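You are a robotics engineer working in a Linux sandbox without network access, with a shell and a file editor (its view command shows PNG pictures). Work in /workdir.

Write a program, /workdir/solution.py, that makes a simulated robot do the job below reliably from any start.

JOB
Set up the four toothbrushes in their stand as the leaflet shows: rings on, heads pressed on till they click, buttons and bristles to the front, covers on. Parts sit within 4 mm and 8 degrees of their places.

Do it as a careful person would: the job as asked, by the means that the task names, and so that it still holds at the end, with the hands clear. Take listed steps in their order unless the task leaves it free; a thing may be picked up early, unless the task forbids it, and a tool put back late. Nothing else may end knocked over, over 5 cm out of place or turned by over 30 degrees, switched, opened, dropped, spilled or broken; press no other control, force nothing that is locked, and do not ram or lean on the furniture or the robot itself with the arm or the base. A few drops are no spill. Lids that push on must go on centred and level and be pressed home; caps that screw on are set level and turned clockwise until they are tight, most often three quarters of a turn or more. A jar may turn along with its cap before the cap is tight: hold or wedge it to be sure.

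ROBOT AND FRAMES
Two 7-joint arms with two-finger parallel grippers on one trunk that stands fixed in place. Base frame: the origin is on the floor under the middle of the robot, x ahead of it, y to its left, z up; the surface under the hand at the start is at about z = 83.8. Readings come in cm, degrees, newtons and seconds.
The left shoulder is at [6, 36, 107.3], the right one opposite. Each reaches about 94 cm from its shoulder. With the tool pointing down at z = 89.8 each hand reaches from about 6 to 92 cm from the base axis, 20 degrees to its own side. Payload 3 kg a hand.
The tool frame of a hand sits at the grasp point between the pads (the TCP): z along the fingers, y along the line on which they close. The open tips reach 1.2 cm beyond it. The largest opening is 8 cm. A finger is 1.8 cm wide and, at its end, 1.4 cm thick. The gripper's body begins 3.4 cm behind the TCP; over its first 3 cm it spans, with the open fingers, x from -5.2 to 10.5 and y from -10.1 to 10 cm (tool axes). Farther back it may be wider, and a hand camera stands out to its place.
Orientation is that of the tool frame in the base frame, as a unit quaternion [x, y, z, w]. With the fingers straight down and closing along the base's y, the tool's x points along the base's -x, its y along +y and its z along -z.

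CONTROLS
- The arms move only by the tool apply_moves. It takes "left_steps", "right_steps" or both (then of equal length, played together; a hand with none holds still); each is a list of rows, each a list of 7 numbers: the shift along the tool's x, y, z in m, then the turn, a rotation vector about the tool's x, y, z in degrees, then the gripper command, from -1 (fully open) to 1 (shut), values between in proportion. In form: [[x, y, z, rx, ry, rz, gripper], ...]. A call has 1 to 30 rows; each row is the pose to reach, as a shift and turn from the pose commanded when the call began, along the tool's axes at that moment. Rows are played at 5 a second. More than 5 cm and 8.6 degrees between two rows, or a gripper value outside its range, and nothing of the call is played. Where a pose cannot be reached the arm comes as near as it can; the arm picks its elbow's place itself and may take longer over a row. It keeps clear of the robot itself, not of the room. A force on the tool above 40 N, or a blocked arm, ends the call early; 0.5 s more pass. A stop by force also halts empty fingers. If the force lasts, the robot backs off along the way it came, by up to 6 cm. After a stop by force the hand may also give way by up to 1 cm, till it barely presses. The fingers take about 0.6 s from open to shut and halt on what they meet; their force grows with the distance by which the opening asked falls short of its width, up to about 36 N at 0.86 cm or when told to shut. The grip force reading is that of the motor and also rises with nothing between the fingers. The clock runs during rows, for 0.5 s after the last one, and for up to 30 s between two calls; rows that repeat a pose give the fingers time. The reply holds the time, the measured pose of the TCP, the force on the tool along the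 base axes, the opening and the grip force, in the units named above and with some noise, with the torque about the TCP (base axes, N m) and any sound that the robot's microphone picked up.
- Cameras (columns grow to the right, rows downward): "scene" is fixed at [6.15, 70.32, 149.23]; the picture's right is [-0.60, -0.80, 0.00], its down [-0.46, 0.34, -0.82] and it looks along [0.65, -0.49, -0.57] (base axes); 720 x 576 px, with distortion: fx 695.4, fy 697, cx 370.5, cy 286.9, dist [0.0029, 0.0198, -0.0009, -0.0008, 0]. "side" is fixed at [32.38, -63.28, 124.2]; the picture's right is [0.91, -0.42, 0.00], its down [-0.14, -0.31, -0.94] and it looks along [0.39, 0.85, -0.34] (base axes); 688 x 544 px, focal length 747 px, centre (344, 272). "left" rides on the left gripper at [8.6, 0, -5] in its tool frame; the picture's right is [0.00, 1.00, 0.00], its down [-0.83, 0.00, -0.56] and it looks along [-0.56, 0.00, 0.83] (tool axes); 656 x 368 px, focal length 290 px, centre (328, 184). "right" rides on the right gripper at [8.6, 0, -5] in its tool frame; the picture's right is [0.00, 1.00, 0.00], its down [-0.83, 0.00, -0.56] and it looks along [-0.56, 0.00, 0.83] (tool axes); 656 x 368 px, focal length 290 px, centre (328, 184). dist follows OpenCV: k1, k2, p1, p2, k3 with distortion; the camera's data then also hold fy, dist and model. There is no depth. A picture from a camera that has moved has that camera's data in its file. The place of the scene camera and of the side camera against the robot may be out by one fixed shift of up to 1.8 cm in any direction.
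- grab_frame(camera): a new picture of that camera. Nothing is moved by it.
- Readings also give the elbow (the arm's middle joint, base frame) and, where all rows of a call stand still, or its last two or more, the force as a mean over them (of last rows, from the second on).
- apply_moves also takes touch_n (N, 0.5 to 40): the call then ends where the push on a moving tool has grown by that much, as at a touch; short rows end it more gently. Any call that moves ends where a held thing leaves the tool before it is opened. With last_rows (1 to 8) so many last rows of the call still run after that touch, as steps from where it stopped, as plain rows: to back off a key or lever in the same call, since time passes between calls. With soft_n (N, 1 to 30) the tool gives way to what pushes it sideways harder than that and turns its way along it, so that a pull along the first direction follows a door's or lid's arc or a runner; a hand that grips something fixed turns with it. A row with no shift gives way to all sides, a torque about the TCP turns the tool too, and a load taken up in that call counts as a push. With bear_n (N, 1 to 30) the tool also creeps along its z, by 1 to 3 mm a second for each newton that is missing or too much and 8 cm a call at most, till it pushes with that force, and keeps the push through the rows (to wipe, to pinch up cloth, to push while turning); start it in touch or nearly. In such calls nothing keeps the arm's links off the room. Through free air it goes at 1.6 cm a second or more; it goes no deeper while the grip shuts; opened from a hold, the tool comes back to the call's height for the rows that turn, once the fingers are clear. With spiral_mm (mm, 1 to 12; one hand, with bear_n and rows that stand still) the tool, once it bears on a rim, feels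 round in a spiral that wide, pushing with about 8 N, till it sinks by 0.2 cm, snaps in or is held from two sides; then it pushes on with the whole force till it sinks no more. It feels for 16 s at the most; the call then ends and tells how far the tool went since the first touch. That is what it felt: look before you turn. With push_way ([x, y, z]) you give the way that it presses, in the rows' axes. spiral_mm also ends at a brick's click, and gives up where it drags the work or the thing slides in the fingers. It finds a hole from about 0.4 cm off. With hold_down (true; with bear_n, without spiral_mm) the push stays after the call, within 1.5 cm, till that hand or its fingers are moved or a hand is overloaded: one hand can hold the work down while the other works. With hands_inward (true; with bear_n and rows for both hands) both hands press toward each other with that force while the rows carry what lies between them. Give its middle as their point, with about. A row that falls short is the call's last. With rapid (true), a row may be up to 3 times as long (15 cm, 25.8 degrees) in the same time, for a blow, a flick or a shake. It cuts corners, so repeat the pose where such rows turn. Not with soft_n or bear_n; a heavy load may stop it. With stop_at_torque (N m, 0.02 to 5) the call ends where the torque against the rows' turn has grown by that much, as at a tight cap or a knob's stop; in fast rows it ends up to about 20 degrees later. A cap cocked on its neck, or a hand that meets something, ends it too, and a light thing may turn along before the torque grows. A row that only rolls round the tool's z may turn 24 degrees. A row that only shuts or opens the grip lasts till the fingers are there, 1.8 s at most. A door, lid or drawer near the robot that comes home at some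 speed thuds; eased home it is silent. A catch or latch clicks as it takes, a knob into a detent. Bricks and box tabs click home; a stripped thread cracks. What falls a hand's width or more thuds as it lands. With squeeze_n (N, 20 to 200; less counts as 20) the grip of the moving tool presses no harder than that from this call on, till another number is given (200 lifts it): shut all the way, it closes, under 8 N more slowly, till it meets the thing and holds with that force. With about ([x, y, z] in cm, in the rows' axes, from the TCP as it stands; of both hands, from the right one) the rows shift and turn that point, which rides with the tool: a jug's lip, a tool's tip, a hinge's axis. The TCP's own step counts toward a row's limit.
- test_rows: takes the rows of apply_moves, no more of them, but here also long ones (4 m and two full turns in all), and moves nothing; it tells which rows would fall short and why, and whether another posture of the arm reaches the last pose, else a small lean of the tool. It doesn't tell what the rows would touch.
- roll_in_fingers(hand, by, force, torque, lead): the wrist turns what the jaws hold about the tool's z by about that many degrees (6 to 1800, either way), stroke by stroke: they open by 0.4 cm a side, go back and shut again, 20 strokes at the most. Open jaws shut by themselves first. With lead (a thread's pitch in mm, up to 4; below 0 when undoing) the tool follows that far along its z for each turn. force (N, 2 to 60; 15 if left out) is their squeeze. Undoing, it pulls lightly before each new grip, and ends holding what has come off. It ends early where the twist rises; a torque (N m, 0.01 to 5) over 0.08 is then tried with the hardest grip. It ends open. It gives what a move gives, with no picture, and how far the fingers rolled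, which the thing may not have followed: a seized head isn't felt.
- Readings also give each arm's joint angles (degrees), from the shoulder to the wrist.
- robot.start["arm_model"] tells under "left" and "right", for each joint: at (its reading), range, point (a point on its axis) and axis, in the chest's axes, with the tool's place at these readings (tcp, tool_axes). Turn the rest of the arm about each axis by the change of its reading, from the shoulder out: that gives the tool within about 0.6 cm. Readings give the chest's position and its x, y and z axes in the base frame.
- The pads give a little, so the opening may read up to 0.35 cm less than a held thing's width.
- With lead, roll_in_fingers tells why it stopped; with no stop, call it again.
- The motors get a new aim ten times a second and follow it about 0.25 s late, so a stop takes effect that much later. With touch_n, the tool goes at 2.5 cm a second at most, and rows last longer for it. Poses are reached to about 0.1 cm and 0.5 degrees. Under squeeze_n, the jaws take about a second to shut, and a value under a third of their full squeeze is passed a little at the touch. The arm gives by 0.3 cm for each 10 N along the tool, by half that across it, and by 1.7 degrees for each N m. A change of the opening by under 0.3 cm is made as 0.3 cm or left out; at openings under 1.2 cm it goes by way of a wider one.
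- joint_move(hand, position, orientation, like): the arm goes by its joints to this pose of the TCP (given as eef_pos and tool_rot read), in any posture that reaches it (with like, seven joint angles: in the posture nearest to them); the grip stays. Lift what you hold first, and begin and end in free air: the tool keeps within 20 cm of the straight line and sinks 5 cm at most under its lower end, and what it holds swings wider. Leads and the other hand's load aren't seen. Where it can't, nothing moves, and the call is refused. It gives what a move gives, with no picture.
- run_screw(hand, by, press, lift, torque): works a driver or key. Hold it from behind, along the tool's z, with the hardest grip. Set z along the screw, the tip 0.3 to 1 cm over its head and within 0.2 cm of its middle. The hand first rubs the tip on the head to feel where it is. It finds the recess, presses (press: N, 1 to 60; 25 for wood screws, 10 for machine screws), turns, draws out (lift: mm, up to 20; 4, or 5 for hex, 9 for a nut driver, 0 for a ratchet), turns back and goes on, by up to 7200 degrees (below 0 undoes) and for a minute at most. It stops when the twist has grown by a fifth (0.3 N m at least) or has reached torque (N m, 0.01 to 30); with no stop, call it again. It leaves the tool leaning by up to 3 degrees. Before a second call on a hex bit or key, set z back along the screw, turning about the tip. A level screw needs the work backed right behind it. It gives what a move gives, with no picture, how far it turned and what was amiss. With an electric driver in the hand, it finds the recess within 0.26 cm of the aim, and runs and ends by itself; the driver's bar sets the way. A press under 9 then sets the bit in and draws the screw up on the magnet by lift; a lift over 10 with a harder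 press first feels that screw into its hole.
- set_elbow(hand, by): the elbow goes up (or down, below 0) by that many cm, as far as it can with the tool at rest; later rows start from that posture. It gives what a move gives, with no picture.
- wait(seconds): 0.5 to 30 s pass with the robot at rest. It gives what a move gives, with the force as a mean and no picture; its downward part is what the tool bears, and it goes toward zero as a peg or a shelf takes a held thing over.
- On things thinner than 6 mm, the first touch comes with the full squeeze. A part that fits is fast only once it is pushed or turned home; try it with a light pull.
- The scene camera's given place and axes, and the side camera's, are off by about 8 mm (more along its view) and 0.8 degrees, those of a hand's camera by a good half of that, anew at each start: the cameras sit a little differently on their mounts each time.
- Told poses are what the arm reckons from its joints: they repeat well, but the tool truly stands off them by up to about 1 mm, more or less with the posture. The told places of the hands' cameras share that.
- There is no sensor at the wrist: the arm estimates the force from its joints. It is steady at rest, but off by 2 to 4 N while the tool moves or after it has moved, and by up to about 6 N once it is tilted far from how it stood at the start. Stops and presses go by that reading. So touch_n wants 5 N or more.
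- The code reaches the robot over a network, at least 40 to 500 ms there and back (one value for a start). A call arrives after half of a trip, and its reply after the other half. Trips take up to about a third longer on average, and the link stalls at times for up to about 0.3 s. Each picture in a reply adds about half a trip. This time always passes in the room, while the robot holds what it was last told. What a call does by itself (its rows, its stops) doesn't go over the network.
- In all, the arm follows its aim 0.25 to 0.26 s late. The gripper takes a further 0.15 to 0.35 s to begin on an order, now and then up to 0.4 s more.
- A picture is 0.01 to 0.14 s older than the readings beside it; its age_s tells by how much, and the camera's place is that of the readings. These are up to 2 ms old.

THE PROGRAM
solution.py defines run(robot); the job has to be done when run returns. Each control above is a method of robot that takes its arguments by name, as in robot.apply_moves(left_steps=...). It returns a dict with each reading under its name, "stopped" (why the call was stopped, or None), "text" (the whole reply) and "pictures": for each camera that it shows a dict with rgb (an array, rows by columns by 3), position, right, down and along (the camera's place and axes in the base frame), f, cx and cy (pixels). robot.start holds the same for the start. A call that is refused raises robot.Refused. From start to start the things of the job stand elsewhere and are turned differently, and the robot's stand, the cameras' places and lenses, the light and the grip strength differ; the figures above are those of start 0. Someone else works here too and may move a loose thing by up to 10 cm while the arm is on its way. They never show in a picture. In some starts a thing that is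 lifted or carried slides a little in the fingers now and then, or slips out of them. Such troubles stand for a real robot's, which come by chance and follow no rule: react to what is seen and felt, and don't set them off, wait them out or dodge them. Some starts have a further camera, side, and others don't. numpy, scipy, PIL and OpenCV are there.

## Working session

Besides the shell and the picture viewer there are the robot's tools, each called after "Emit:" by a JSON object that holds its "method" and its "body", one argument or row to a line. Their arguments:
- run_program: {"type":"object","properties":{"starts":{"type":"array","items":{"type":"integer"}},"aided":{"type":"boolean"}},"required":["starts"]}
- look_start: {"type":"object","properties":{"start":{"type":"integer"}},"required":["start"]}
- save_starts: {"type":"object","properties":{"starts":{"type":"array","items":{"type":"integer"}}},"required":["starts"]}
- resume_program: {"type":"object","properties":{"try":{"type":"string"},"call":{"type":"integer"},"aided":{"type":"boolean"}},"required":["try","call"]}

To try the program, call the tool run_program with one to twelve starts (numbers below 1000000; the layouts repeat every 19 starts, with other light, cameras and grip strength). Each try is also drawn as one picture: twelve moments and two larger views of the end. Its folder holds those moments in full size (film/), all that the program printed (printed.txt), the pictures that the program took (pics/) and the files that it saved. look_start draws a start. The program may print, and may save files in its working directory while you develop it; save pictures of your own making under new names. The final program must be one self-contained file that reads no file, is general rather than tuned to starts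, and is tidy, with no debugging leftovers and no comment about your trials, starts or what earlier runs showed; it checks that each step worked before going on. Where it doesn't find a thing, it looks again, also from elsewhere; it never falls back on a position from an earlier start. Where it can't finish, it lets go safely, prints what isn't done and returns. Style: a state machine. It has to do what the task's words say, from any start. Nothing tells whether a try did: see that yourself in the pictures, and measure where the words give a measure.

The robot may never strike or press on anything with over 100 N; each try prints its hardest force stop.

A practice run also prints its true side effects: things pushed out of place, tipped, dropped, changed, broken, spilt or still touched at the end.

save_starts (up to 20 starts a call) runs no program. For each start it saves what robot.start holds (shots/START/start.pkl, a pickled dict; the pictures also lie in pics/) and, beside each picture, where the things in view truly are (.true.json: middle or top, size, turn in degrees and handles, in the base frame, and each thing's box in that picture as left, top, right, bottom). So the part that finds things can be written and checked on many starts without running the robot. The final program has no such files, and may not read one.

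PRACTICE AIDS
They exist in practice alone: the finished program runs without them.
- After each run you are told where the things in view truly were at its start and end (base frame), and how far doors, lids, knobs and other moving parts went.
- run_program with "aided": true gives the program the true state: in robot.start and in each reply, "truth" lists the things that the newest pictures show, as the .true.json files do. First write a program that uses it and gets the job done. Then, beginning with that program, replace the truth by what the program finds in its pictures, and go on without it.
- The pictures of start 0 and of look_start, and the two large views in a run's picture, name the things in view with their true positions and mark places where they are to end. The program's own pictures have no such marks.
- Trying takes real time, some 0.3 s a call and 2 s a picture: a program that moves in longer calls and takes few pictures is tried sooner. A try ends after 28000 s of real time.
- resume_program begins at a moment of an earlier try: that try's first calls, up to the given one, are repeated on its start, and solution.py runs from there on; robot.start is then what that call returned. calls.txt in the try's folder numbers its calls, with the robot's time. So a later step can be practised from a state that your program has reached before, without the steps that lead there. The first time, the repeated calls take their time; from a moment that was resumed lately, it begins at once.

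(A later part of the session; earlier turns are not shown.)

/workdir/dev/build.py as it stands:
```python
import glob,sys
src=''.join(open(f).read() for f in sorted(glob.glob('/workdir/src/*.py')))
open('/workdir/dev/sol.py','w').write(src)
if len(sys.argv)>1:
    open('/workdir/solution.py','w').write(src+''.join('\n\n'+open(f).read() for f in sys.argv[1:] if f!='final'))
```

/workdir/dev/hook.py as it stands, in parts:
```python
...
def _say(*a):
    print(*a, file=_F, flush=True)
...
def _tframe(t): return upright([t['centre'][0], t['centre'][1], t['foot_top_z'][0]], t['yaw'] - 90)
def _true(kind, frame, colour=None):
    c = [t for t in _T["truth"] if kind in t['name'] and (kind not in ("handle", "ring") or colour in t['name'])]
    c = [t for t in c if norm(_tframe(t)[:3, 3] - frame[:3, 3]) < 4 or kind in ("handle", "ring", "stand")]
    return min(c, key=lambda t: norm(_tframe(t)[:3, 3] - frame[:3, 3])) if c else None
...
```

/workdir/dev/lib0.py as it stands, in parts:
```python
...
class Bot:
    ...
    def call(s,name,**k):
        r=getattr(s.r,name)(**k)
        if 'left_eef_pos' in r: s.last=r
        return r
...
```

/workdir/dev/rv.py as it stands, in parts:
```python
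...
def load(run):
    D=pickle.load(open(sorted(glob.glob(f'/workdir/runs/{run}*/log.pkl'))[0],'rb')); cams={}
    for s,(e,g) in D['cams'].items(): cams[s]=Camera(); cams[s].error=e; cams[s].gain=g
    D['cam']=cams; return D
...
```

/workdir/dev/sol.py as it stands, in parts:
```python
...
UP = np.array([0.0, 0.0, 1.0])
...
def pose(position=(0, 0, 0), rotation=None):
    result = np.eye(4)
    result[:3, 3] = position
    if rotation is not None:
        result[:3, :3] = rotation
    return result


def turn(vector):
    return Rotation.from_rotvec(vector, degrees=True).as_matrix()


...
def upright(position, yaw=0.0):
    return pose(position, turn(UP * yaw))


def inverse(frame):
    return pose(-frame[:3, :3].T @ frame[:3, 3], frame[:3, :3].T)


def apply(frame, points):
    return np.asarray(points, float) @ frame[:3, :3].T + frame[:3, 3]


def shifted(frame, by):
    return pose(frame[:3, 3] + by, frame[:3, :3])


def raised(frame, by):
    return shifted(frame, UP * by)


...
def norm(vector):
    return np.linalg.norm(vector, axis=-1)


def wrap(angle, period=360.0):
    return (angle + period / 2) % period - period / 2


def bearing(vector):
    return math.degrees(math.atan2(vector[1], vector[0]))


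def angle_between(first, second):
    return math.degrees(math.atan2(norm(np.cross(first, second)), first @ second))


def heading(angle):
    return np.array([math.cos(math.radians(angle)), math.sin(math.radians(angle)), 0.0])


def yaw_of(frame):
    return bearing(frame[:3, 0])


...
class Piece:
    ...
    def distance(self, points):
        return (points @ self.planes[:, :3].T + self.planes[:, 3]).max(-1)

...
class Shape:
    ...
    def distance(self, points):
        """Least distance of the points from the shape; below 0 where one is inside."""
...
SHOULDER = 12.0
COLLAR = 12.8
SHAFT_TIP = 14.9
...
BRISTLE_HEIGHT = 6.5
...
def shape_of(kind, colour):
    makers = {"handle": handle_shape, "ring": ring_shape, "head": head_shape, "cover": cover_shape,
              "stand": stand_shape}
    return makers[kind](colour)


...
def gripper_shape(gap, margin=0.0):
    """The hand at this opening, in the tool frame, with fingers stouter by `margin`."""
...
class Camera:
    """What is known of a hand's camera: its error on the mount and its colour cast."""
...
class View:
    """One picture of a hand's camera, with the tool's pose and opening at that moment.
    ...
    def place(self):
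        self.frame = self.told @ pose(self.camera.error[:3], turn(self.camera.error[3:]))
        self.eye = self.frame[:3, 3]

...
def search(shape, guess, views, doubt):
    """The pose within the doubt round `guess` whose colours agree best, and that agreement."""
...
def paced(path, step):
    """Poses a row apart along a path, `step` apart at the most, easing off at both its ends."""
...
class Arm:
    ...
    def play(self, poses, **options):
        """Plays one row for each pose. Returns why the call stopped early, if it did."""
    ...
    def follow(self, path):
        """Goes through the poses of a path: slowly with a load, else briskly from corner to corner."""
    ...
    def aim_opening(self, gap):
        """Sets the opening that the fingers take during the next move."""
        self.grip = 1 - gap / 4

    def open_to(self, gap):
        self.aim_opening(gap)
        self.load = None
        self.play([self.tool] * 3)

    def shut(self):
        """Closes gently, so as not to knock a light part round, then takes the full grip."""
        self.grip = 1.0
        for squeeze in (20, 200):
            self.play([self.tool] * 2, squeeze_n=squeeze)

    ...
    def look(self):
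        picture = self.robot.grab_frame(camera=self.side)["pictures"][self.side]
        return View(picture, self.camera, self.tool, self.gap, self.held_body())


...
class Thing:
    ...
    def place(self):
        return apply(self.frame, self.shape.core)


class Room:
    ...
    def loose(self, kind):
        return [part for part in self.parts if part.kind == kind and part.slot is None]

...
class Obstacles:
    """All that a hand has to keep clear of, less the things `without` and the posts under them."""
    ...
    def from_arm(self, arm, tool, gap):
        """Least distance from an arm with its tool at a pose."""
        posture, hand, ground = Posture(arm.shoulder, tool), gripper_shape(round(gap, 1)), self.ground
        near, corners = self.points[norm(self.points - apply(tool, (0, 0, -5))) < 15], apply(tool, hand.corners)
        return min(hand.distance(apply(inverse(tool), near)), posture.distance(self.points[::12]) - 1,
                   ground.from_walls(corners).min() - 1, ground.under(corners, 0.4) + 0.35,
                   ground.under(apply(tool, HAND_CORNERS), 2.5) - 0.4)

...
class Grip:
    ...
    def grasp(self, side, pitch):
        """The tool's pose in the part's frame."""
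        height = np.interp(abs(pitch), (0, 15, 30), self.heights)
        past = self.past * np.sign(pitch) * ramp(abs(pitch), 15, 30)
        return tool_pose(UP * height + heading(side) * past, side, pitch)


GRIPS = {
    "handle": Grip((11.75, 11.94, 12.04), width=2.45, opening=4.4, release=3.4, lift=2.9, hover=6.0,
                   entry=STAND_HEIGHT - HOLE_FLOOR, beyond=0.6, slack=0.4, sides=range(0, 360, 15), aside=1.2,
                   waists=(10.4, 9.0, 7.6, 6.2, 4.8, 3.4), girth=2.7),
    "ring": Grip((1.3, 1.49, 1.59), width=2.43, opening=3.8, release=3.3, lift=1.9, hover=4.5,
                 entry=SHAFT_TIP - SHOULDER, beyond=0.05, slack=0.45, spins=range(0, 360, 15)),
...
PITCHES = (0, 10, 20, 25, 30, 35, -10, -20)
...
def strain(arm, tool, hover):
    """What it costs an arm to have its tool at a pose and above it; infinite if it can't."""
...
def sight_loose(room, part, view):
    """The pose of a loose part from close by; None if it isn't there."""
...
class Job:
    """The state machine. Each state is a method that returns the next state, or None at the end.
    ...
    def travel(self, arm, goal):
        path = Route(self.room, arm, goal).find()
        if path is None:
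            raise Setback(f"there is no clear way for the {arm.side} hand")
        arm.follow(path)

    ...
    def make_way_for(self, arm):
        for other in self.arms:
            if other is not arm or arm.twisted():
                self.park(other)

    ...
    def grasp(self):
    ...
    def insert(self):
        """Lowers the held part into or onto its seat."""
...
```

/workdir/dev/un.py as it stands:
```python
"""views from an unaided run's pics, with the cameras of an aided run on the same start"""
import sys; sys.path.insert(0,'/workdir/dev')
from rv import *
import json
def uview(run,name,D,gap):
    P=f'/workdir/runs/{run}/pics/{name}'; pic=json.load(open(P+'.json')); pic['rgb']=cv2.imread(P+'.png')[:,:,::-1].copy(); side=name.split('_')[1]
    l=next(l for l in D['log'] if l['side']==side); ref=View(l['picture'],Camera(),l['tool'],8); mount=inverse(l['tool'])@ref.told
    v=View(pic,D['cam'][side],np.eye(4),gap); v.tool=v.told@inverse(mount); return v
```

View /tmp/v.png

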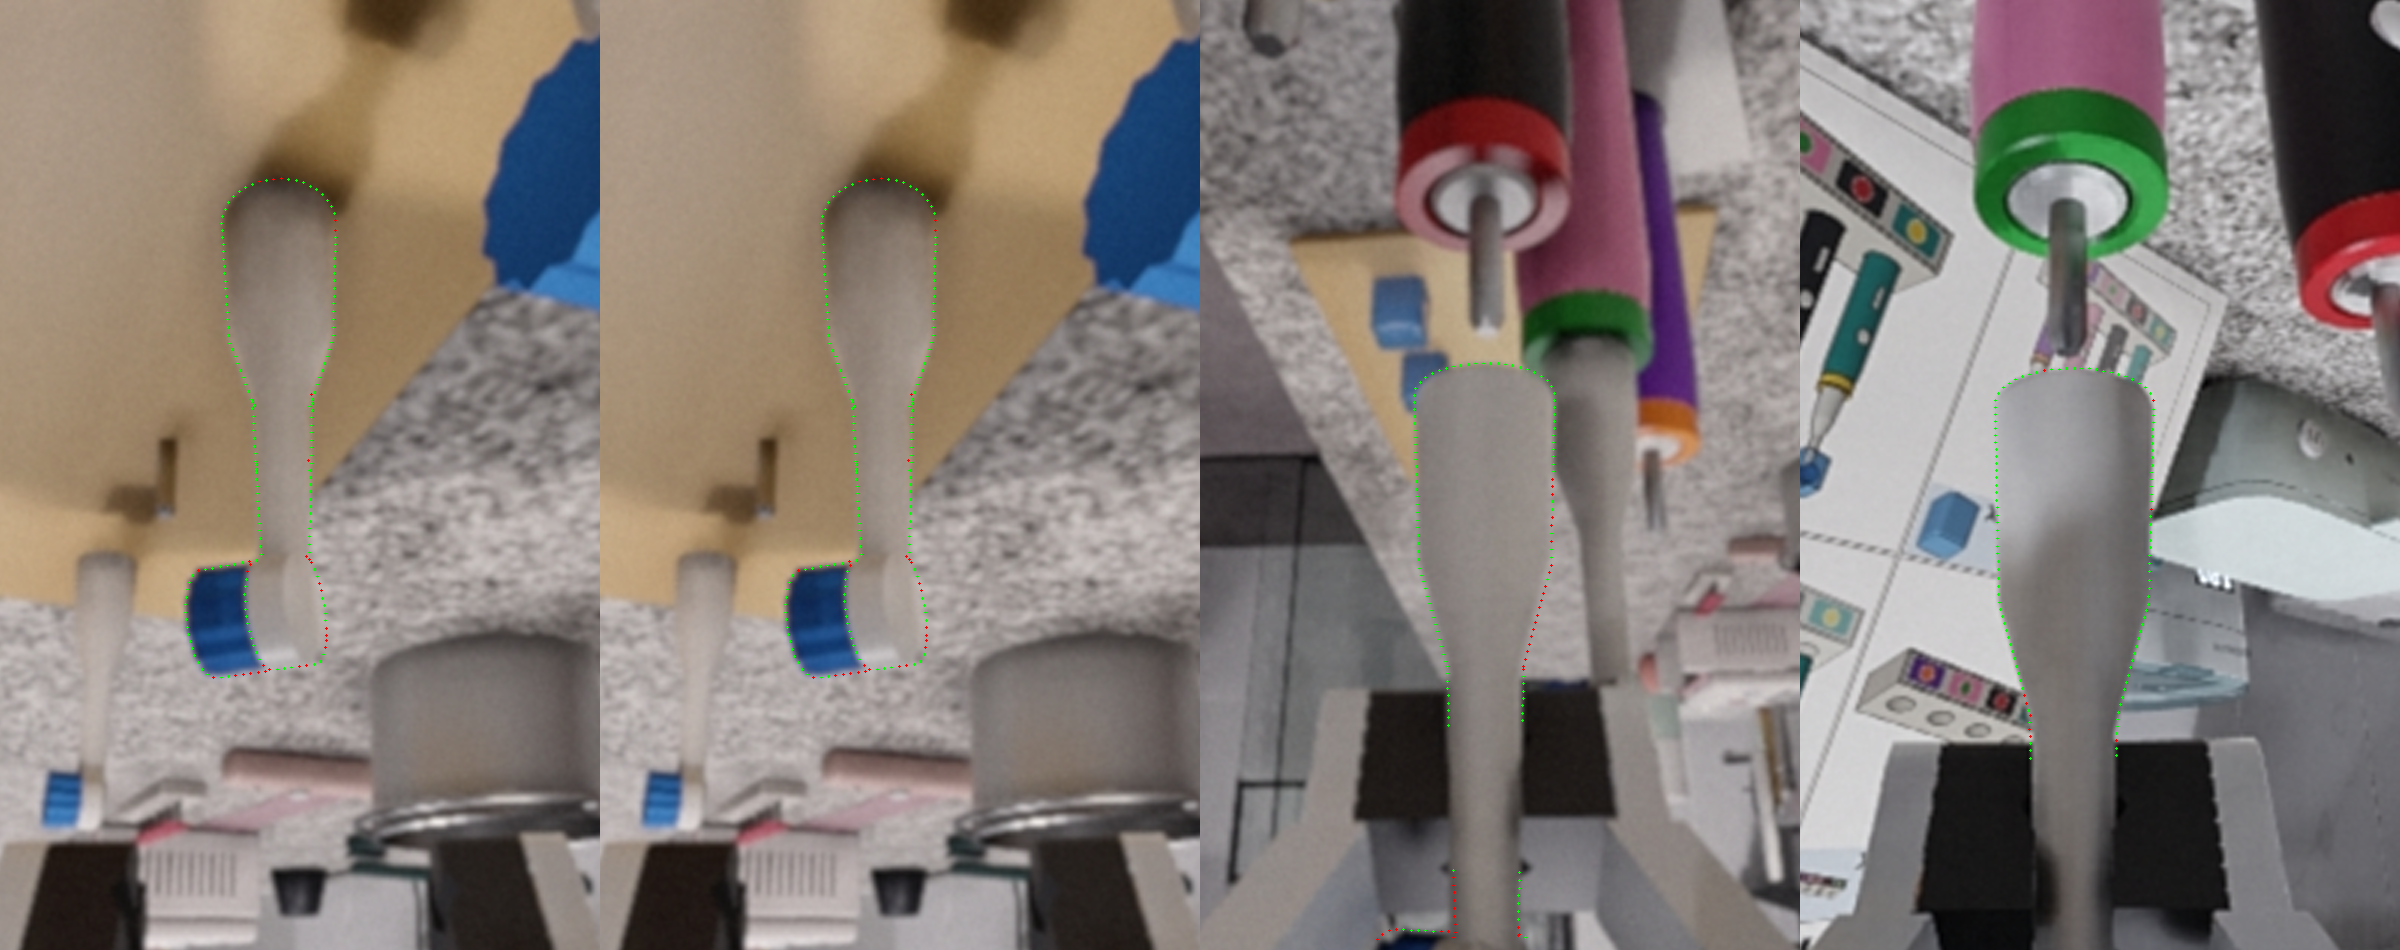

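```bash
cd /workdir; export OMP_NUM_THREADS=1; python3 dev/hg.py '02*' '03*' '04*' | cut -c1-200; cat > /tmp/b.py <<'E'
import re,glob,collections
for f in sorted(glob.glob('/workdir/runs/0[234]*/dev.txt')):
    for b in open(f).read().split('== call')[1:]:
        h=b.split('\n')[0]
        if ' head at' not in h or 'FALLEN' in h or 'snap' not in b: continue
        he=re.findall(r'sight_held.*err \[.*?\] (-?\d+)',b); fi=re.search(r"snap[\s\S]*?sight_fitted #\d+ head s .* d \[.*?\] (-?\d+)(?: err \[.*?\] (-?\d+))?",b)
        gaps=re.findall(r'gap (0\.\d+)',b)
        if fi and (abs(int(fi[1]))>3 or max(map(float,gaps))>.695): print(f.split('/')[-2],h.split('->')[1][:36],'held err',he,'after: d',fi[1],'err',fi[2],'gaps',gaps[:6])
E
python3 /tmp/b.py
```

```text
243 grasps 179 with truth
gaps [(0.6, 1), (0.65, 13), (0.66, 47), (0.67, 74), (0.68, 47), (0.69, 6), (0.7, 18), (0.71, 1), (0.72, 19), (0.73, 1), (0.74, 6), (0.75, 2), (0.76, 3), (0.77, 1), (0.78, 4)]
yaw err [(0, 82), (1, 56), (2, 18), (3, 10), (4, 2), (5, 3), (7, 2), (8, 1), (10, 1), (11, 1), (12, 1), (16, 1), (36, 1)]
tilt [(0, 110), (1, 63), (2, 2), (3, 3), (11, 1)]
020_start13 right 22 30 True 0.74 (' 0.18 -0.06 -0.  ', '0') (' 0.21 -0.02  0.  ', 0, 1.0, 1) False
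020_start13 left -10 30 True 0.78 (' 0.28 -0.03  0.01', '-1') (' 0.3  -0.04 -0.06', -2, 0.3, 1) False
020_start13 right 35 25 True 0.78 None None False
020_start13 right 0 20 True 0.71 (' 0.14  0.22 -0.04', '-0') (' 0.2  -0.05 -0.08', 1, 0.2, 0) False
020_start18 right 0 20 True 0.72 (' 0.06 -0.05 -0.04', '-1') (' 0.01 -0.11 -0.05', 0, 0.2, 0) False
020_start18 right 22 10 True 0.72 None None False
020_start18 left -22 25 False 0.68 (' 0.15 -0.06 -0.03', '-2') ('-0.   -0.14  0.09', -8, 0.6, 1) False
020_start2 right -10 20 True 0.72 (' 0.19 -0.24 -0.02', '-0') (' 0.28 -0.02 -0.03', -1, 0.1, 0) False
020_start2 right 0 10 True 0.72 None None False
020_start2 left 0 20 False 0.72 (' 0.05 -0.07  0.03', '0') (' 0.06 -0.02  0.01', 0, 1.2, 0) False
020_start2 left 0 30 False 0.74 None None False
020_start7 right 22 25 True 0.78 (' 0.1   0.21 -0.01', '1') (' 0.15  0.08 -0.  ', 3, 0.7, 1) False
021_start14 right 0 20 True 0.74 (' 0.15 -0.03 -0.05', '1') ('0.1  0.08 0.07', -1, 0.2, 0) False
021_start14 right 0 25 True 0.67 (' 0.15  0.16 -0.01', '-0') ('-0.04  0.04  0.08', -16, 1.8, 2) False
021_start14 right 35 35 True 0.72 None None False
021_start14 left 0 25 True 0.72 (' 0.01  0.12 -0.03', '-0') (' 0.05 -0.03 -0.04', -1, 0.9, 0) False
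021_start14 right 10 30 True 0.7 ('0.09 0.09 0.04', '2') (' 0.13 -0.02  0.02', 7, 0.5, 0) False
021_start14 left 35 25 True 0.7 (' 0.08 -0.12 -0.02', '1') ('-0.01 -0.05 -0.03', -2, 0.7, 1) False
021_start14 left -35 10 False 0.67 (' 0.01  0.03 -0.03', '0') (' 0.06 -0.1  -0.05', 10, 0.4, 1) False
021_start16 right 35 25 True 0.7 (' 0.23 -0.09 -0.03', '-1') (' 0.11 -0.01  0.01', -5, 0.5, 1) False
021_start16 left 0 30 True 0.66 (' 0.03 -0.06 -0.02', '-1') ('-0.07  0.02  0.  ', -12, 0.5, 2) False
021_start16 right 0 30 True 0.7 (' 0.17  0.09 -0.01', '1') (' 0.46 -0.2  -0.04', 7, 0.2, 3) False
021_start2 right 0 20 True 0.77 (' 0.25 -0.25 -0.07', '1') (' 0.33 -0.02 -0.05', -1, 0.7, 1) False
021_start2 right 10 35 True 0.72 ('0.19 0.06 0.04', '1') (' 0.51  0.05 -0.  ', -11, 0.6, 3) False
021_start2 left -35 25 False 0.72 (' 0.21 -0.07 -0.04', '-1') (' 0.17 -0.17 -0.09', 5, 0.5, 1) False
021_start2 right 10 25 True 0.72 (' 0.28 -0.04  0.02', '0') (' 0.17 -0.01  0.02', 1, 0.6, 1) False
021_start2 left -35 20 False 0.72 (' 0.12 -0.15 -0.05', '-1') (' 0.18 -0.13 -0.07', 1, 0.7, 1) False
021_start2 left -35 10 False 0.72 None None False
021_start7 right 10 25 True 0.78 (' 0.1   0.28 -0.05', '1') (' 0.09  0.08 -0.03', -3, 0.5, 1) False
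021_start7 right 22 20 True 0.72 (' 0.18  0.01 -0.03', '0') (' 0.12  0.14 -0.04', 1, 1.1, 1) False
021_start7 right 0 20 True 0.72 None None False
023_start17 right 22 30 True 0.72 (' 0.2  -0.07 -0.01', '0') (' 0.25  0.12 -0.03', 0, 0.6, 1) False
026_start0 left 22 25 True 0.68 (' 0.17 -0.1  -0.03', '1') ('-0.01 -0.08  0.01', 5, 0.2, 1) False
027_start21 right 68 30 True 0.7 (' 0.15  0.09 -0.03', '1') (' 0.14 -0.02  0.01', 1, 0.1, 0) False
027_start21 left 22 30 False 0.68 (' 0.07 -0.04 -0.06', '1') (' 0.04  0.07 -0.  ', 4, 0.7, 0) False
027_start21 right 22 25 True 0.7 None None False
027_start21 right 22 35 True 0.75 (' 0.09  0.12 -0.02', '3') (' 0.16  0.15 -0.05', 3, 1.0, 1) False
027_start23 right 22 25 True 0.66 (' 0.19 -0.05  0.01', '1') (' 0.02 -0.18  0.3 ', -1, 4.2, 11) False
027_start24 left 22 30 True 0.73 None None False
027_start25 right 22 30 True 0.7 (' 0.13 -0.15 -0.  ', '1') (' 0.18 -0.06 -0.04', 1, 0.2, 1) False
028_start29 right 22 30 True 0.7 (' 0.32 -0.03  0.01', '1') (' 0.23  0.08 -0.01', 1, 0.3, 0) False
028_start29 right 22 25 True 0.7 None None False
028_start30 left 22 30 True 0.72 None None False
028_start31 left -22 30 True 0.76 (' 0.17 -0.18 -0.03', '-2') (' 0.24  0.06 -0.1 ', -2, 0.7, 1) False
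028_start31 right 22 25 True 0.72 (' 0.21  0.03 -0.04', '2') (' 0.11  0.09 -0.01', 2, 0.7, 1) False
028_start32 right 22 30 True 0.7 (' 0.08  0.12 -0.03', '2') (' 0.17 -0.   -0.08', 2, 0.7, 1) False
028_start32 right 22 30 True 0.74 (' 0.22 -0.07 -0.01', '-0') (' 0.14  0.   -0.07', 1, 0.8, 1) False
029_start41 right 22 30 True 0.76 (' 0.07 -0.13 -0.03', '-0') (' 0.07 -0.05 -0.02', 1, 1.1, 1) False
029_start43 left 22 30 True 0.74 None None False
029_start43 left -112 -20 True 0.7 (' 0.16  0.   -0.04', '-1') (' 0.19  0.07 -0.  ', -1, 0.5, 1) False
029_start48 right 22 30 True 0.7 (' 0.31 -0.06 -0.03', '1') (' 0.24  0.07 -0.01', 1, 1.1, 1) False
032_start2 left 22 30 False 0.6 ('-0.06 -0.18  0.02', '3') ('-0.2  -0.19  0.1 ', -4, 1.3, 1) True
032_start2 right 22 35 True 0.7 (' 0.2  0.1 -0. ', '2') (' 0.48  0.14 -0.03', 36, 0.7, 3) False
032_start21 left 22 30 False 0.72 None None False
032_start21 right 22 35 True 0.7 None None False
032_start40 right 22 25 True 0.7 ('0.12 0.08 0.04', '1') ('0.15 0.06 0.05', 2, 0.7, 0) False
032_start40 right 22 25 True 0.7 (' 0.13 -0.09 -0.01', '1') ('0.11 0.14 0.08', 1, 1.1, 1) False
032_start40 left 22 30 True 0.75 (' 0.32  0.01 -0.03', '1') (' 0.31  0.13 -0.03', 1, 0.8, 1) False
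032_start45 right 22 30 True 0.76 (' 0.06  0.34 -0.03', '2') ('0.04 0.14 0.01', 1, 1.2, 1) False
032_start45 right 22 25 True 0.74 None None False
032_start56 right 22 30 True 0.7 (' 0.17 -0.04 -0.02', '1') (' 0.1   0.03 -0.05', 1, 1.2, 0) False
032_start56 right 22 30 True 0.7 None None False
032_start7 right 22 30 True 0.72 (' 0.11  0.26 -0.05', '1') (' 0.12  0.11 -0.02', 1, 1.1, 1) False
020_start13  1  right side 22 pitch 30 cost 5.8 held err ['-0'] after: d 2 err 2 gaps ['0.74', '0.71']
020_start13  0  left side -10 pitch 30 cost 3.6 held err ['-2'] after: d 4 err -0 gaps ['0.78', '0.78']
020_start13  2  right side 35 pitch 25 cost 3.6 held err [] after: d 4 err None gaps ['0.78', '0.78']
020_start13  3  right side 0 pitch 20 cost 3.0 held err ['1'] after: d -0 err 1 gaps ['0.71', '0.71']
020_start18  1  left side -35 pitch 25 cost 4.8 held err [] after: d -10 err None gaps ['0.68', '0.68', '0.65']
020_start18  0  left side -22 pitch 25 cost 3.1 held err ['-8'] after: d 5 err -2 gaps ['0.68', '0.68']
020_start2  1  left side 0 pitch 20 cost 1.6 held err ['-0'] after: d 1 err -0 gaps ['0.72', '0.72']
020_start2  3  left side 0 pitch 30 cost 2.8 held err [] after: d -1 err None gaps ['0.74', '0.73']
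020_start7  0  left side -22 pitch 30 cost 2.8 held err ['1'] after: d -4 err -2 gaps ['0.69', '0.66']
020_start7  2  right side 22 pitch 25 cost 2.7 held err ['3'] after: d -1 err 2 gaps ['0.78', '0.75']
021_start14  3  right side 35 pitch 35 cost 8.2 held err [] after: d -7 err None gaps ['0.72', '0.72']
021_start14  0  left side 0 pitch 25 cost 2.5 held err ['-1'] after: d 1 err 0 gaps ['0.72', '0.72']
021_start14  1  left side 35 pitch 25 cost 4.0 held err ['-2'] after: d 3 err 0 gaps ['0.7', '0.7']
021_start14  2  left side -35 pitch 10 cost 5.0 held err ['10'] after: d -11 err -0 gaps ['0.67', '0.67']
021_start16  1  right side 35 pitch 25 cost 4.6 held err ['-5'] after: d 5 err -0 gaps ['0.7', '0.7']
021_start16  0  left side 0 pitch 30 cost 5.7 held err ['-12'] after: d 11 err -2 gaps ['0.66', '0.66']
021_start16  2  right side 0 pitch 30 cost 4.5 held err ['7'] after: d -5 err 1 gaps ['0.7', '0.7']
021_start16  3  right side 10 pitch 10 cost 2.5 held err [] after: d -11 err None gaps ['0.66', '0.66']
021_start2  3  right side 10 pitch 35 cost 7.2 held err ['-11'] after: d 11 err 0 gaps ['0.72', '0.72']
021_start2  2  left side -35 pitch 25 cost 4.5 held err ['5'] after: d -7 err -1 gaps ['0.72', '0.7']
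021_start2  1  left side -35 pitch 20 cost 2.9 held err ['1'] after: d -4 err -1 gaps ['0.72', '0.72']
021_start2  0  left side -35 pitch 10 cost 2.8 held err [] after: d 2 err None gaps ['0.72', '0.72']
021_start7  1  right side 10 pitch 25 cost 2.8 held err ['-3'] after: d 2 err 0 gaps ['0.78', '0.78']
021_start7  2  right side 22 pitch 20 cost 2.4 held err ['1'] after: d 1 err 1 gaps ['0.72', '0.69']
021_start7  3  right side 0 pitch 20 cost 2.3 held err [] after: d 1 err None gaps ['0.72', '0.72']
023_start17  3  right side 22 pitch 30 cost 3.7 held err ['-0'] after: d 1 err 1 gaps ['0.72', '0.7']
027_start21  3  right side 22 pitch 35 cost 7.7 held err ['3'] after: d 0 err 3 gaps ['0.75', '0.75', '0.75']
027_start24  3  left side 22 pitch 30 cost 4.8 held err [] after: d 1 err None gaps ['0.73', '0.73', '0.73']
027_start25  1  right side 22 pitch 30 cost 6.3 held err ['1'] after: d -0 err 1 gaps ['0.7', '0.68', '0.7']
028_start29  2  right side 22 pitch 30 cost 4.5 held err ['1'] after: d -0 err 1 gaps ['0.7', '0.7', '0.7']
028_start29  3  right side 22 pitch 25 cost 3.1 held err [] after: d 1 err None gaps ['0.7', '0.7', '0.7']
028_start30  0  left side 22 pitch 30 cost 5.5 held err [] after: d -2 err None gaps ['0.72', '0.72', '0.72']
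028_start31  1  left side -22 pitch 30 cost 4.3 held err ['-2'] after: d -1 err -3 gaps ['0.76', '0.72', '0.76']
028_start32  1  right side 22 pitch 30 cost 5.0 held err ['2'] after: d -2 err 0 gaps ['0.7', '0.7', '0.7']
028_start32  2  right side 22 pitch 30 cost 3.2 held err ['1'] after: d 2 err 2 gaps ['0.74', '0.74', '0.74']
029_start41  1  right side 22 pitch 30 cost 4.2 held err ['1'] after: d 2 err 2 gaps ['0.76', '0.76', '0.76']
029_start43  3  left side 22 pitch 30 cost 4.9 held err [] after: d 1 err None gaps ['0.74', '0.74']
029_start43  2  left side -112 pitch -20 cost 9. held err ['-1'] after: d 1 err 0 gaps ['0.7', '0.7', '0.7']
029_start48  2  right side 22 pitch 30 cost 4.1 held err ['1'] after: d 0 err 1 gaps ['0.7', '0.68', '0.7']
032_start2  2  left side 22 pitch 30 cost 3.6 held err ['-4'] after: d 5 err 1 gaps ['0.6', '0.6', '0.6', '0.6']
032_start2  3  right side 22 pitch 35 cost 7.7 held err ['36'] after: d -36 err 1 gaps ['0.7', '0.69', '0.69']
032_start21  2  left side 22 pitch 30 cost 3.7 held err [] after: d -0 err None gaps ['0.72', '0.72', '0.72']
032_start21  3  right side 22 pitch 35 cost 8.0 held err [] after: d -1 err None gaps ['0.7', '0.7', '0.7']
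032_start40  3  left side 22 pitch 30 cost 6.9 held err ['1'] after: d -0 err 1 gaps ['0.75', '0.72', '0.72']
032_start45  0  right side 22 pitch 30 cost 3.9 held err ['1'] after: d 2 err 3 gaps ['0.76', '0.74', '0.76']
032_start45  1  right side 22 pitch 25 cost 3.1 held err [] after: d -1 err None gaps ['0.74', '0.74', '0.74']
032_start56  2  right side 22 pitch 30 cost 5.2 held err ['1'] after: d 0 err 1 gaps ['0.7', '0.7', '0.7']
032_start56  3  right side 22 pitch 30 cost 4.4 held err [] after: d -1 err None gaps ['0.7', '0.7', '0.7']
032_start7  0  right side 22 pitch 30 cost 3.8 held err ['1'] after: d 1 err 1 gaps ['0.72', '0.72', '0.72']
039_start9  3  right side -68 pitch 25 cost 7.8 held err [] after: d -1 err None gaps ['0.7', '0.7', '0.68', '0.68', '0.68']
```

```bash
cd /workdir; export OMP_NUM_THREADS=1; cat > /tmp/c.py <<'E'
import sys; sys.path.insert(0,'/workdir/dev')
from un import *
import re
print(BRISTLE_HEIGHT,SHAFT_TIP,COLLAR,SHOULDER)
sh=shape_of('head','bristle'); G=gripper_shape(0.7)
disc=np.vstack([sh.pieces[0].points,sh.pieces[4].points]); 
disc=np.vstack([disc]+[sh.pieces[0].points*[0,1,1]+[x,0,0] for x in np.arange(-.3,1.04,.1)])
print('pitch',PITCHES)
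for side in np.arange(22.5,180,45):
    print('side',180-side,[ '/'.join(f"{min(p.distance(apply(inverse(GRIPS['head'].grasp(side,pitch)),disc)).min() for p in G.pieces[k:6:3]):.2f}" for k in (0,1)) for pitch in PITCHES])
c=collections.Counter()
for f in sorted(glob.glob('/workdir/runs/03[789]*/dev.txt')+glob.glob('/workdir/runs/045*/dev.txt')):
    for m in re.finditer(r'== call.* head at .*(left|right) side (-?\d+) pitch (-?\d+)',open(f).read()): c[abs(int(m[2])),int(m[3])]+=1
print(sorted(c.items()))
E
python3 /tmp/c.py
```

```text
6.5 14.9 12.8 12.0
pitch (0, 10, 20, 25, 30, 35, -10, -20)
side 157.5 ['0.51/0.50', '0.28/0.40', '0.12/0.31', '0.04/0.28', '0.01/0.25', '-0.01/0.21', '0.40/0.53', '0.29/0.55']
side 112.5 ['0.51/0.25', '0.37/0.21', '0.22/0.17', '0.17/0.17', '0.13/0.17', '0.05/0.15', '0.42/0.22', '0.32/0.18']
side 67.5 ['0.51/0.25', '0.42/0.22', '0.32/0.18', '0.29/0.18', '0.27/0.18', '0.22/0.16', '0.37/0.21', '0.22/0.17']
side 22.5 ['0.51/0.50', '0.40/0.53', '0.29/0.55', '0.27/0.57', '0.26/0.60', '0.22/0.61', '0.28/0.40', '0.12/0.31']
[((22, 0), 1), ((22, 10), 3), ((22, 20), 9), ((22, 25), 6), ((22, 30), 8), ((22, 35), 4), ((68, 20), 5), ((68, 25), 2), ((68, 30), 1), ((68, 35), 1)]
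51-
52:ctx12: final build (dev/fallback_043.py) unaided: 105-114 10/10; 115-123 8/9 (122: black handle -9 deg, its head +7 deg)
```

```bash
cd /workdir; export OMP_NUM_THREADS=1; cat dev/exh.py; cat > /tmp/d.py <<'E'
# side/pitch of head grasps in the unaided runs: held pictures over the stand
import sys; sys.path.insert(0,'/workdir/dev')
from un import *
D=load('045_start122'); M={}
for s in ('left','right'):
    l=next(l for l in D['log'] if l['side']==s); M[s]=inverse(inverse(l['tool'])@View(l['picture'],Camera(),l['tool'],8).told)
Y=dict(zip(range(105,124),(-98,-98,-60,-108,-90,-91,-116,-76,-82,-124,-78,-80,-101,-82,-71,-112,-87,-69,2)))
c=collections.Counter()
for d in sorted(glob.glob('/workdir/runs/04[34]_*')):
    out=[]
    for f in sorted(glob.glob(d+'/pics/*.json')):
        s=f.split('_')[-1][:-5]
        if s not in M: continue
        p=json.load(open(f)); t=pose(p['position'],Rotation.from_matrix(np.column_stack([p['right'],p['down'],p['along']])).as_matrix())@M[s]
        pitch=angle_between(t[:3,2],-UP); h=np.interp(pitch,(0,15,30),GRIPS['head'].heights)
        side=wrap(bearing(t[:3,1])-90-(Y[int(d[-3:])]-90)-180)
        if abs(t[2,3]-(97.5+h+2.9))<.25 and abs(wrap(side-22.5,45))<4: out.append((int(round(side/22.5)*22.5),int(round(pitch/5)*5))); c[abs(out[-1][0]),out[-1][1]]+=1
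    print(d[-3:],out)
print(sorted(c.items()))
E
python3 /tmp/d.py
```

```text
def _exp(self):
    room = self.room; arm = self.arms[1]
    part = min(room.loose("head"), key=lambda p: norm(p.place[:2] - [81.44, -9.24]))
    grip = GRIPS["head"]; self.make_way_for(arm); arm.aim_opening(3.4)
    yaw0 = yaw_of(part.frame)
    self.travel(arm, raised(part.frame @ grip.grasp(202.5, 35), 5.7))
    def true():
        _T["truth"] = self.robot.grab_frame(camera=arm.side)["truth"]
        t = _true("head", part.frame); part.frame[:2, 3] = t["centre"][:2]; return _tframe(t), t
    fr, t = true(); _say("truth", t)
    base = fr.copy(); base[:2, 3] = part.frame[:2, 3] + [-0.08, 0.05]
    _say("base", base[:3, 3], "seen", part.frame[:3, 3])
    arm.follow([raised(part.frame @ grip.grasp(202.5, 35), 2)])
    t0 = t
    for pitch, side, h, dx, dy, mode in TRIALS:
        fr, t0 = true()
        foot = np.array([*t0["centre"][:2], base[2, 3]]) - 0.07 * heading(yaw_of(fr))
        az = yaw_of(fr) + 180 + side
        goal = tool_pose(foot + UP * h + heading(az) * dx + heading(az + 90) * dy, az, pitch)
        arm.play([*paced([arm.tool, goal], 1.0), goal, goal])
        if mode == "fast": arm.shut()
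        else:
            arm.grip = 1.0; arm.play([arm.tool] * 2, squeeze_n=20); arm.play([arm.tool] * 2, squeeze_n=200)
        stopped = arm.readings["stopped"]
        fr1, t1 = true(); gap = arm.gap
        _say(f"T {pitch} {side} h {h} dx {dx} dy {dy} {mode}: turn {wrap(t1['yaw'] - t0['yaw']):.0f} tilt {t0['tilt']}->{t1['tilt']} gap {gap} F {np.array(arm.readings['right_ft_force'])} c {np.array(t1['centre']) - t['centre']} {stopped or ''}")
        back_by = wrap(yaw0 - yaw_of(fr1))
        if abs(back_by) > 8:
            about = pose(foot); start = arm.tool
            arm.play([about @ pose(rotation=turn(UP * back_by * s)) @ inverse(about) @ start for s in np.linspace(0, 1, int(abs(back_by) / 6) + 3)[1:]])
        arm.open_to(3.4)
TRIALS = [(35, 22.5, 4.6, dx, dy, "soft") for dx in (-.4, -.2, 0, .1, .2, .3, .45) for dy in (-.2, .2, -.1, .1)]
TRIALS += [(35, 22.5, 4.75, dx, dy, "soft") for dx in (-.2, 0, .2, .3) for dy in (-.2, .2, .1)]
TRIALS += [(35, 22.5, 4.6, dx, dy, "fast") for dx in (-.4, -.2, 0, .2, .3) for dy in (-.2, .2, -.1, .1)]
def _survey3(self):
    _T["job"] = self; _restore(self); self.finish = lambda: None
    try: _exp(self)
    except Exception as e: _say("ERR", repr(e))
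    return None
Job.survey = _survey3
105 [(22, 20), (-67, 25), (22, 30), (22, 25)]
106 [(67, 30), (-22, 10), (-112, 20), (67, 25)]
107 [(-22, 10), (-22, 10), (-22, 30), (22, 0)]
108 [(22, 30), (-22, 20), (22, 30), (22, 20)]
109 [(-22, 20), (22, 20), (22, 30), (22, 30)]
110 [(-22, 20), (22, 30), (22, 30), (22, 30)]
111 [(-22, 10), (22, 30), (22, 25), (22, 10)]
112 [(-22, 10), (22, 35), (22, 30), (22, 30)]
113 [(-22, 25), (22, 35), (22, 30), (22, 30)]
114 [(22, 25)]
115 [(22, 30), (22, 30), (22, 30), (22, 25)]
116 [(-22, 20), (22, 30), (22, 30), (-22, 25)]
117 [(22, 25), (-22, 10), (67, 20), (-22, 35)]
118 [(22, 30), (22, 10), (67, 20), (-22, 0)]
119 [(22, 30), (-22, 10), (22, 20), (-112, 20)]
120 [(-22, 20), (67, 30), (-22, 20), (67, 20)]
121 [(-22, 25), (22, 30), (22, 25), (22, 20)]
122 [(22, 30), (-112, 30), (-22, 10), (22, 25)]
123 [(-22, 35), (-67, 30), (-22, 10), (22, 0)]
[((22, 0), 3), ((22, 10), 11), ((22, 20), 11), ((22, 25), 10), ((22, 30), 23), ((22, 35), 4), ((67, 20), 3), ((67, 25), 2), ((67, 30), 3), ((112, 20), 2), ((112, 30), 1)]
```

```bash
cd /workdir; export OMP_NUM_THREADS=1; cat > dev/exh2.py <<'E'
def _exp(self):
    room = self.room; arm = self.arms[0]
    part = min(room.loose("head"), key=lambda p: norm(p.place[:2] - [77.66, -9.07]))
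    grip = GRIPS["head"]; self.make_way_for(arm); arm.aim_opening(3.4)
    yaw0 = yaw_of(part.frame); z0 = part.frame[2, 3]
    self.travel(arm, raised(part.frame @ grip.grasp(67.5, 30), 5.5))
    def true():
        _T["truth"] = self.robot.grab_frame(camera=arm.side)["truth"]
        t = _true("head", part.frame); return _tframe(t), t
    seen = sight_loose(room, part, arm.look()); fr, t = true(); _say("seen", seen[:3, 3], yaw_of(seen), t)
    last = None
    for side, pitch, dx, dy, dz, dyaw in TRIALS:
        fr, t0 = true()
        foot = np.array([*seen[:2, 3], z0 + dz])
        goal = upright(foot, yaw_of(fr) + dyaw) @ grip.grasp(180 + side, pitch); az = bearing(goal[:3, 1]) - 90
        goal = shifted(goal, heading(az) * dx + heading(az + 90) * dy)
        if strain(arm, goal, 5.5) == np.inf or Obstacles(room, part).from_arm(arm, goal, 3.4) < 0.1:
            _say("skip", side, pitch); continue
        if (side, pitch) != last:
            arm.follow([raised(arm.tool, 5.5 * (last is not None))]); self.travel(arm, raised(goal, 5.5)); last = side, pitch
        arm.play([*paced([arm.tool, goal], 1.0), goal, goal])
        arm.shut(); gap = arm.gap; low = arm.tool
        fr1, t1 = true()
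        arm.play([raised(low, 0.5), raised(low, 1), raised(low, 1)])
        fr2, t2 = true()
        _say(f"T {side} {pitch} dx {dx} dy {dy} dz {dz} dyaw {dyaw}: turn {wrap(t1['yaw'] - t0['yaw']):.0f} lifted {wrap(t2['yaw'] - t0['yaw']):.0f} tilt {t0['tilt']}->{t1['tilt']},{t2['tilt']} gap {gap}")
        arm.play([low] * 2)
        back_by = wrap(yaw0 - yaw_of(fr2))
        if abs(back_by) > 6:
            about = pose(foot)
            arm.play([about @ pose(rotation=turn(UP * back_by * s)) @ inverse(about) @ low for s in np.linspace(0, 1, int(abs(back_by) / 6) + 3)[1:]])
        arm.open_to(3.4)
_J = [(0, 0, 0, 2), (-.12, -.08, .05, 2), (.12, .1, .08, -2), (-.2, .15, .1, 3), (.2, -.15, .1, 3), (0, -.2, .15, -3), (0, .2, .15, 4), (-.1, 0, -.08, 0)]
TRIALS = [(side, pitch, *j) for side, pitch in ((-112.5, 30), (-112.5, 20), (-112.5, 35), (-67.5, 30), (-67.5, 35)) for j in _J]
_survey8 = Job.survey
def _survey3(self):
    _survey8(self)
    try: _exp(self)
    except Exception as e: _say("ERR", repr(e))
    arm = self.arms[0]; arm.follow([raised(arm.tool, 6)])
    return None
Job.survey = _survey3
E
python3 dev/build.py dev/hook.py dev/exh2.py
```

```text
(no output)
```

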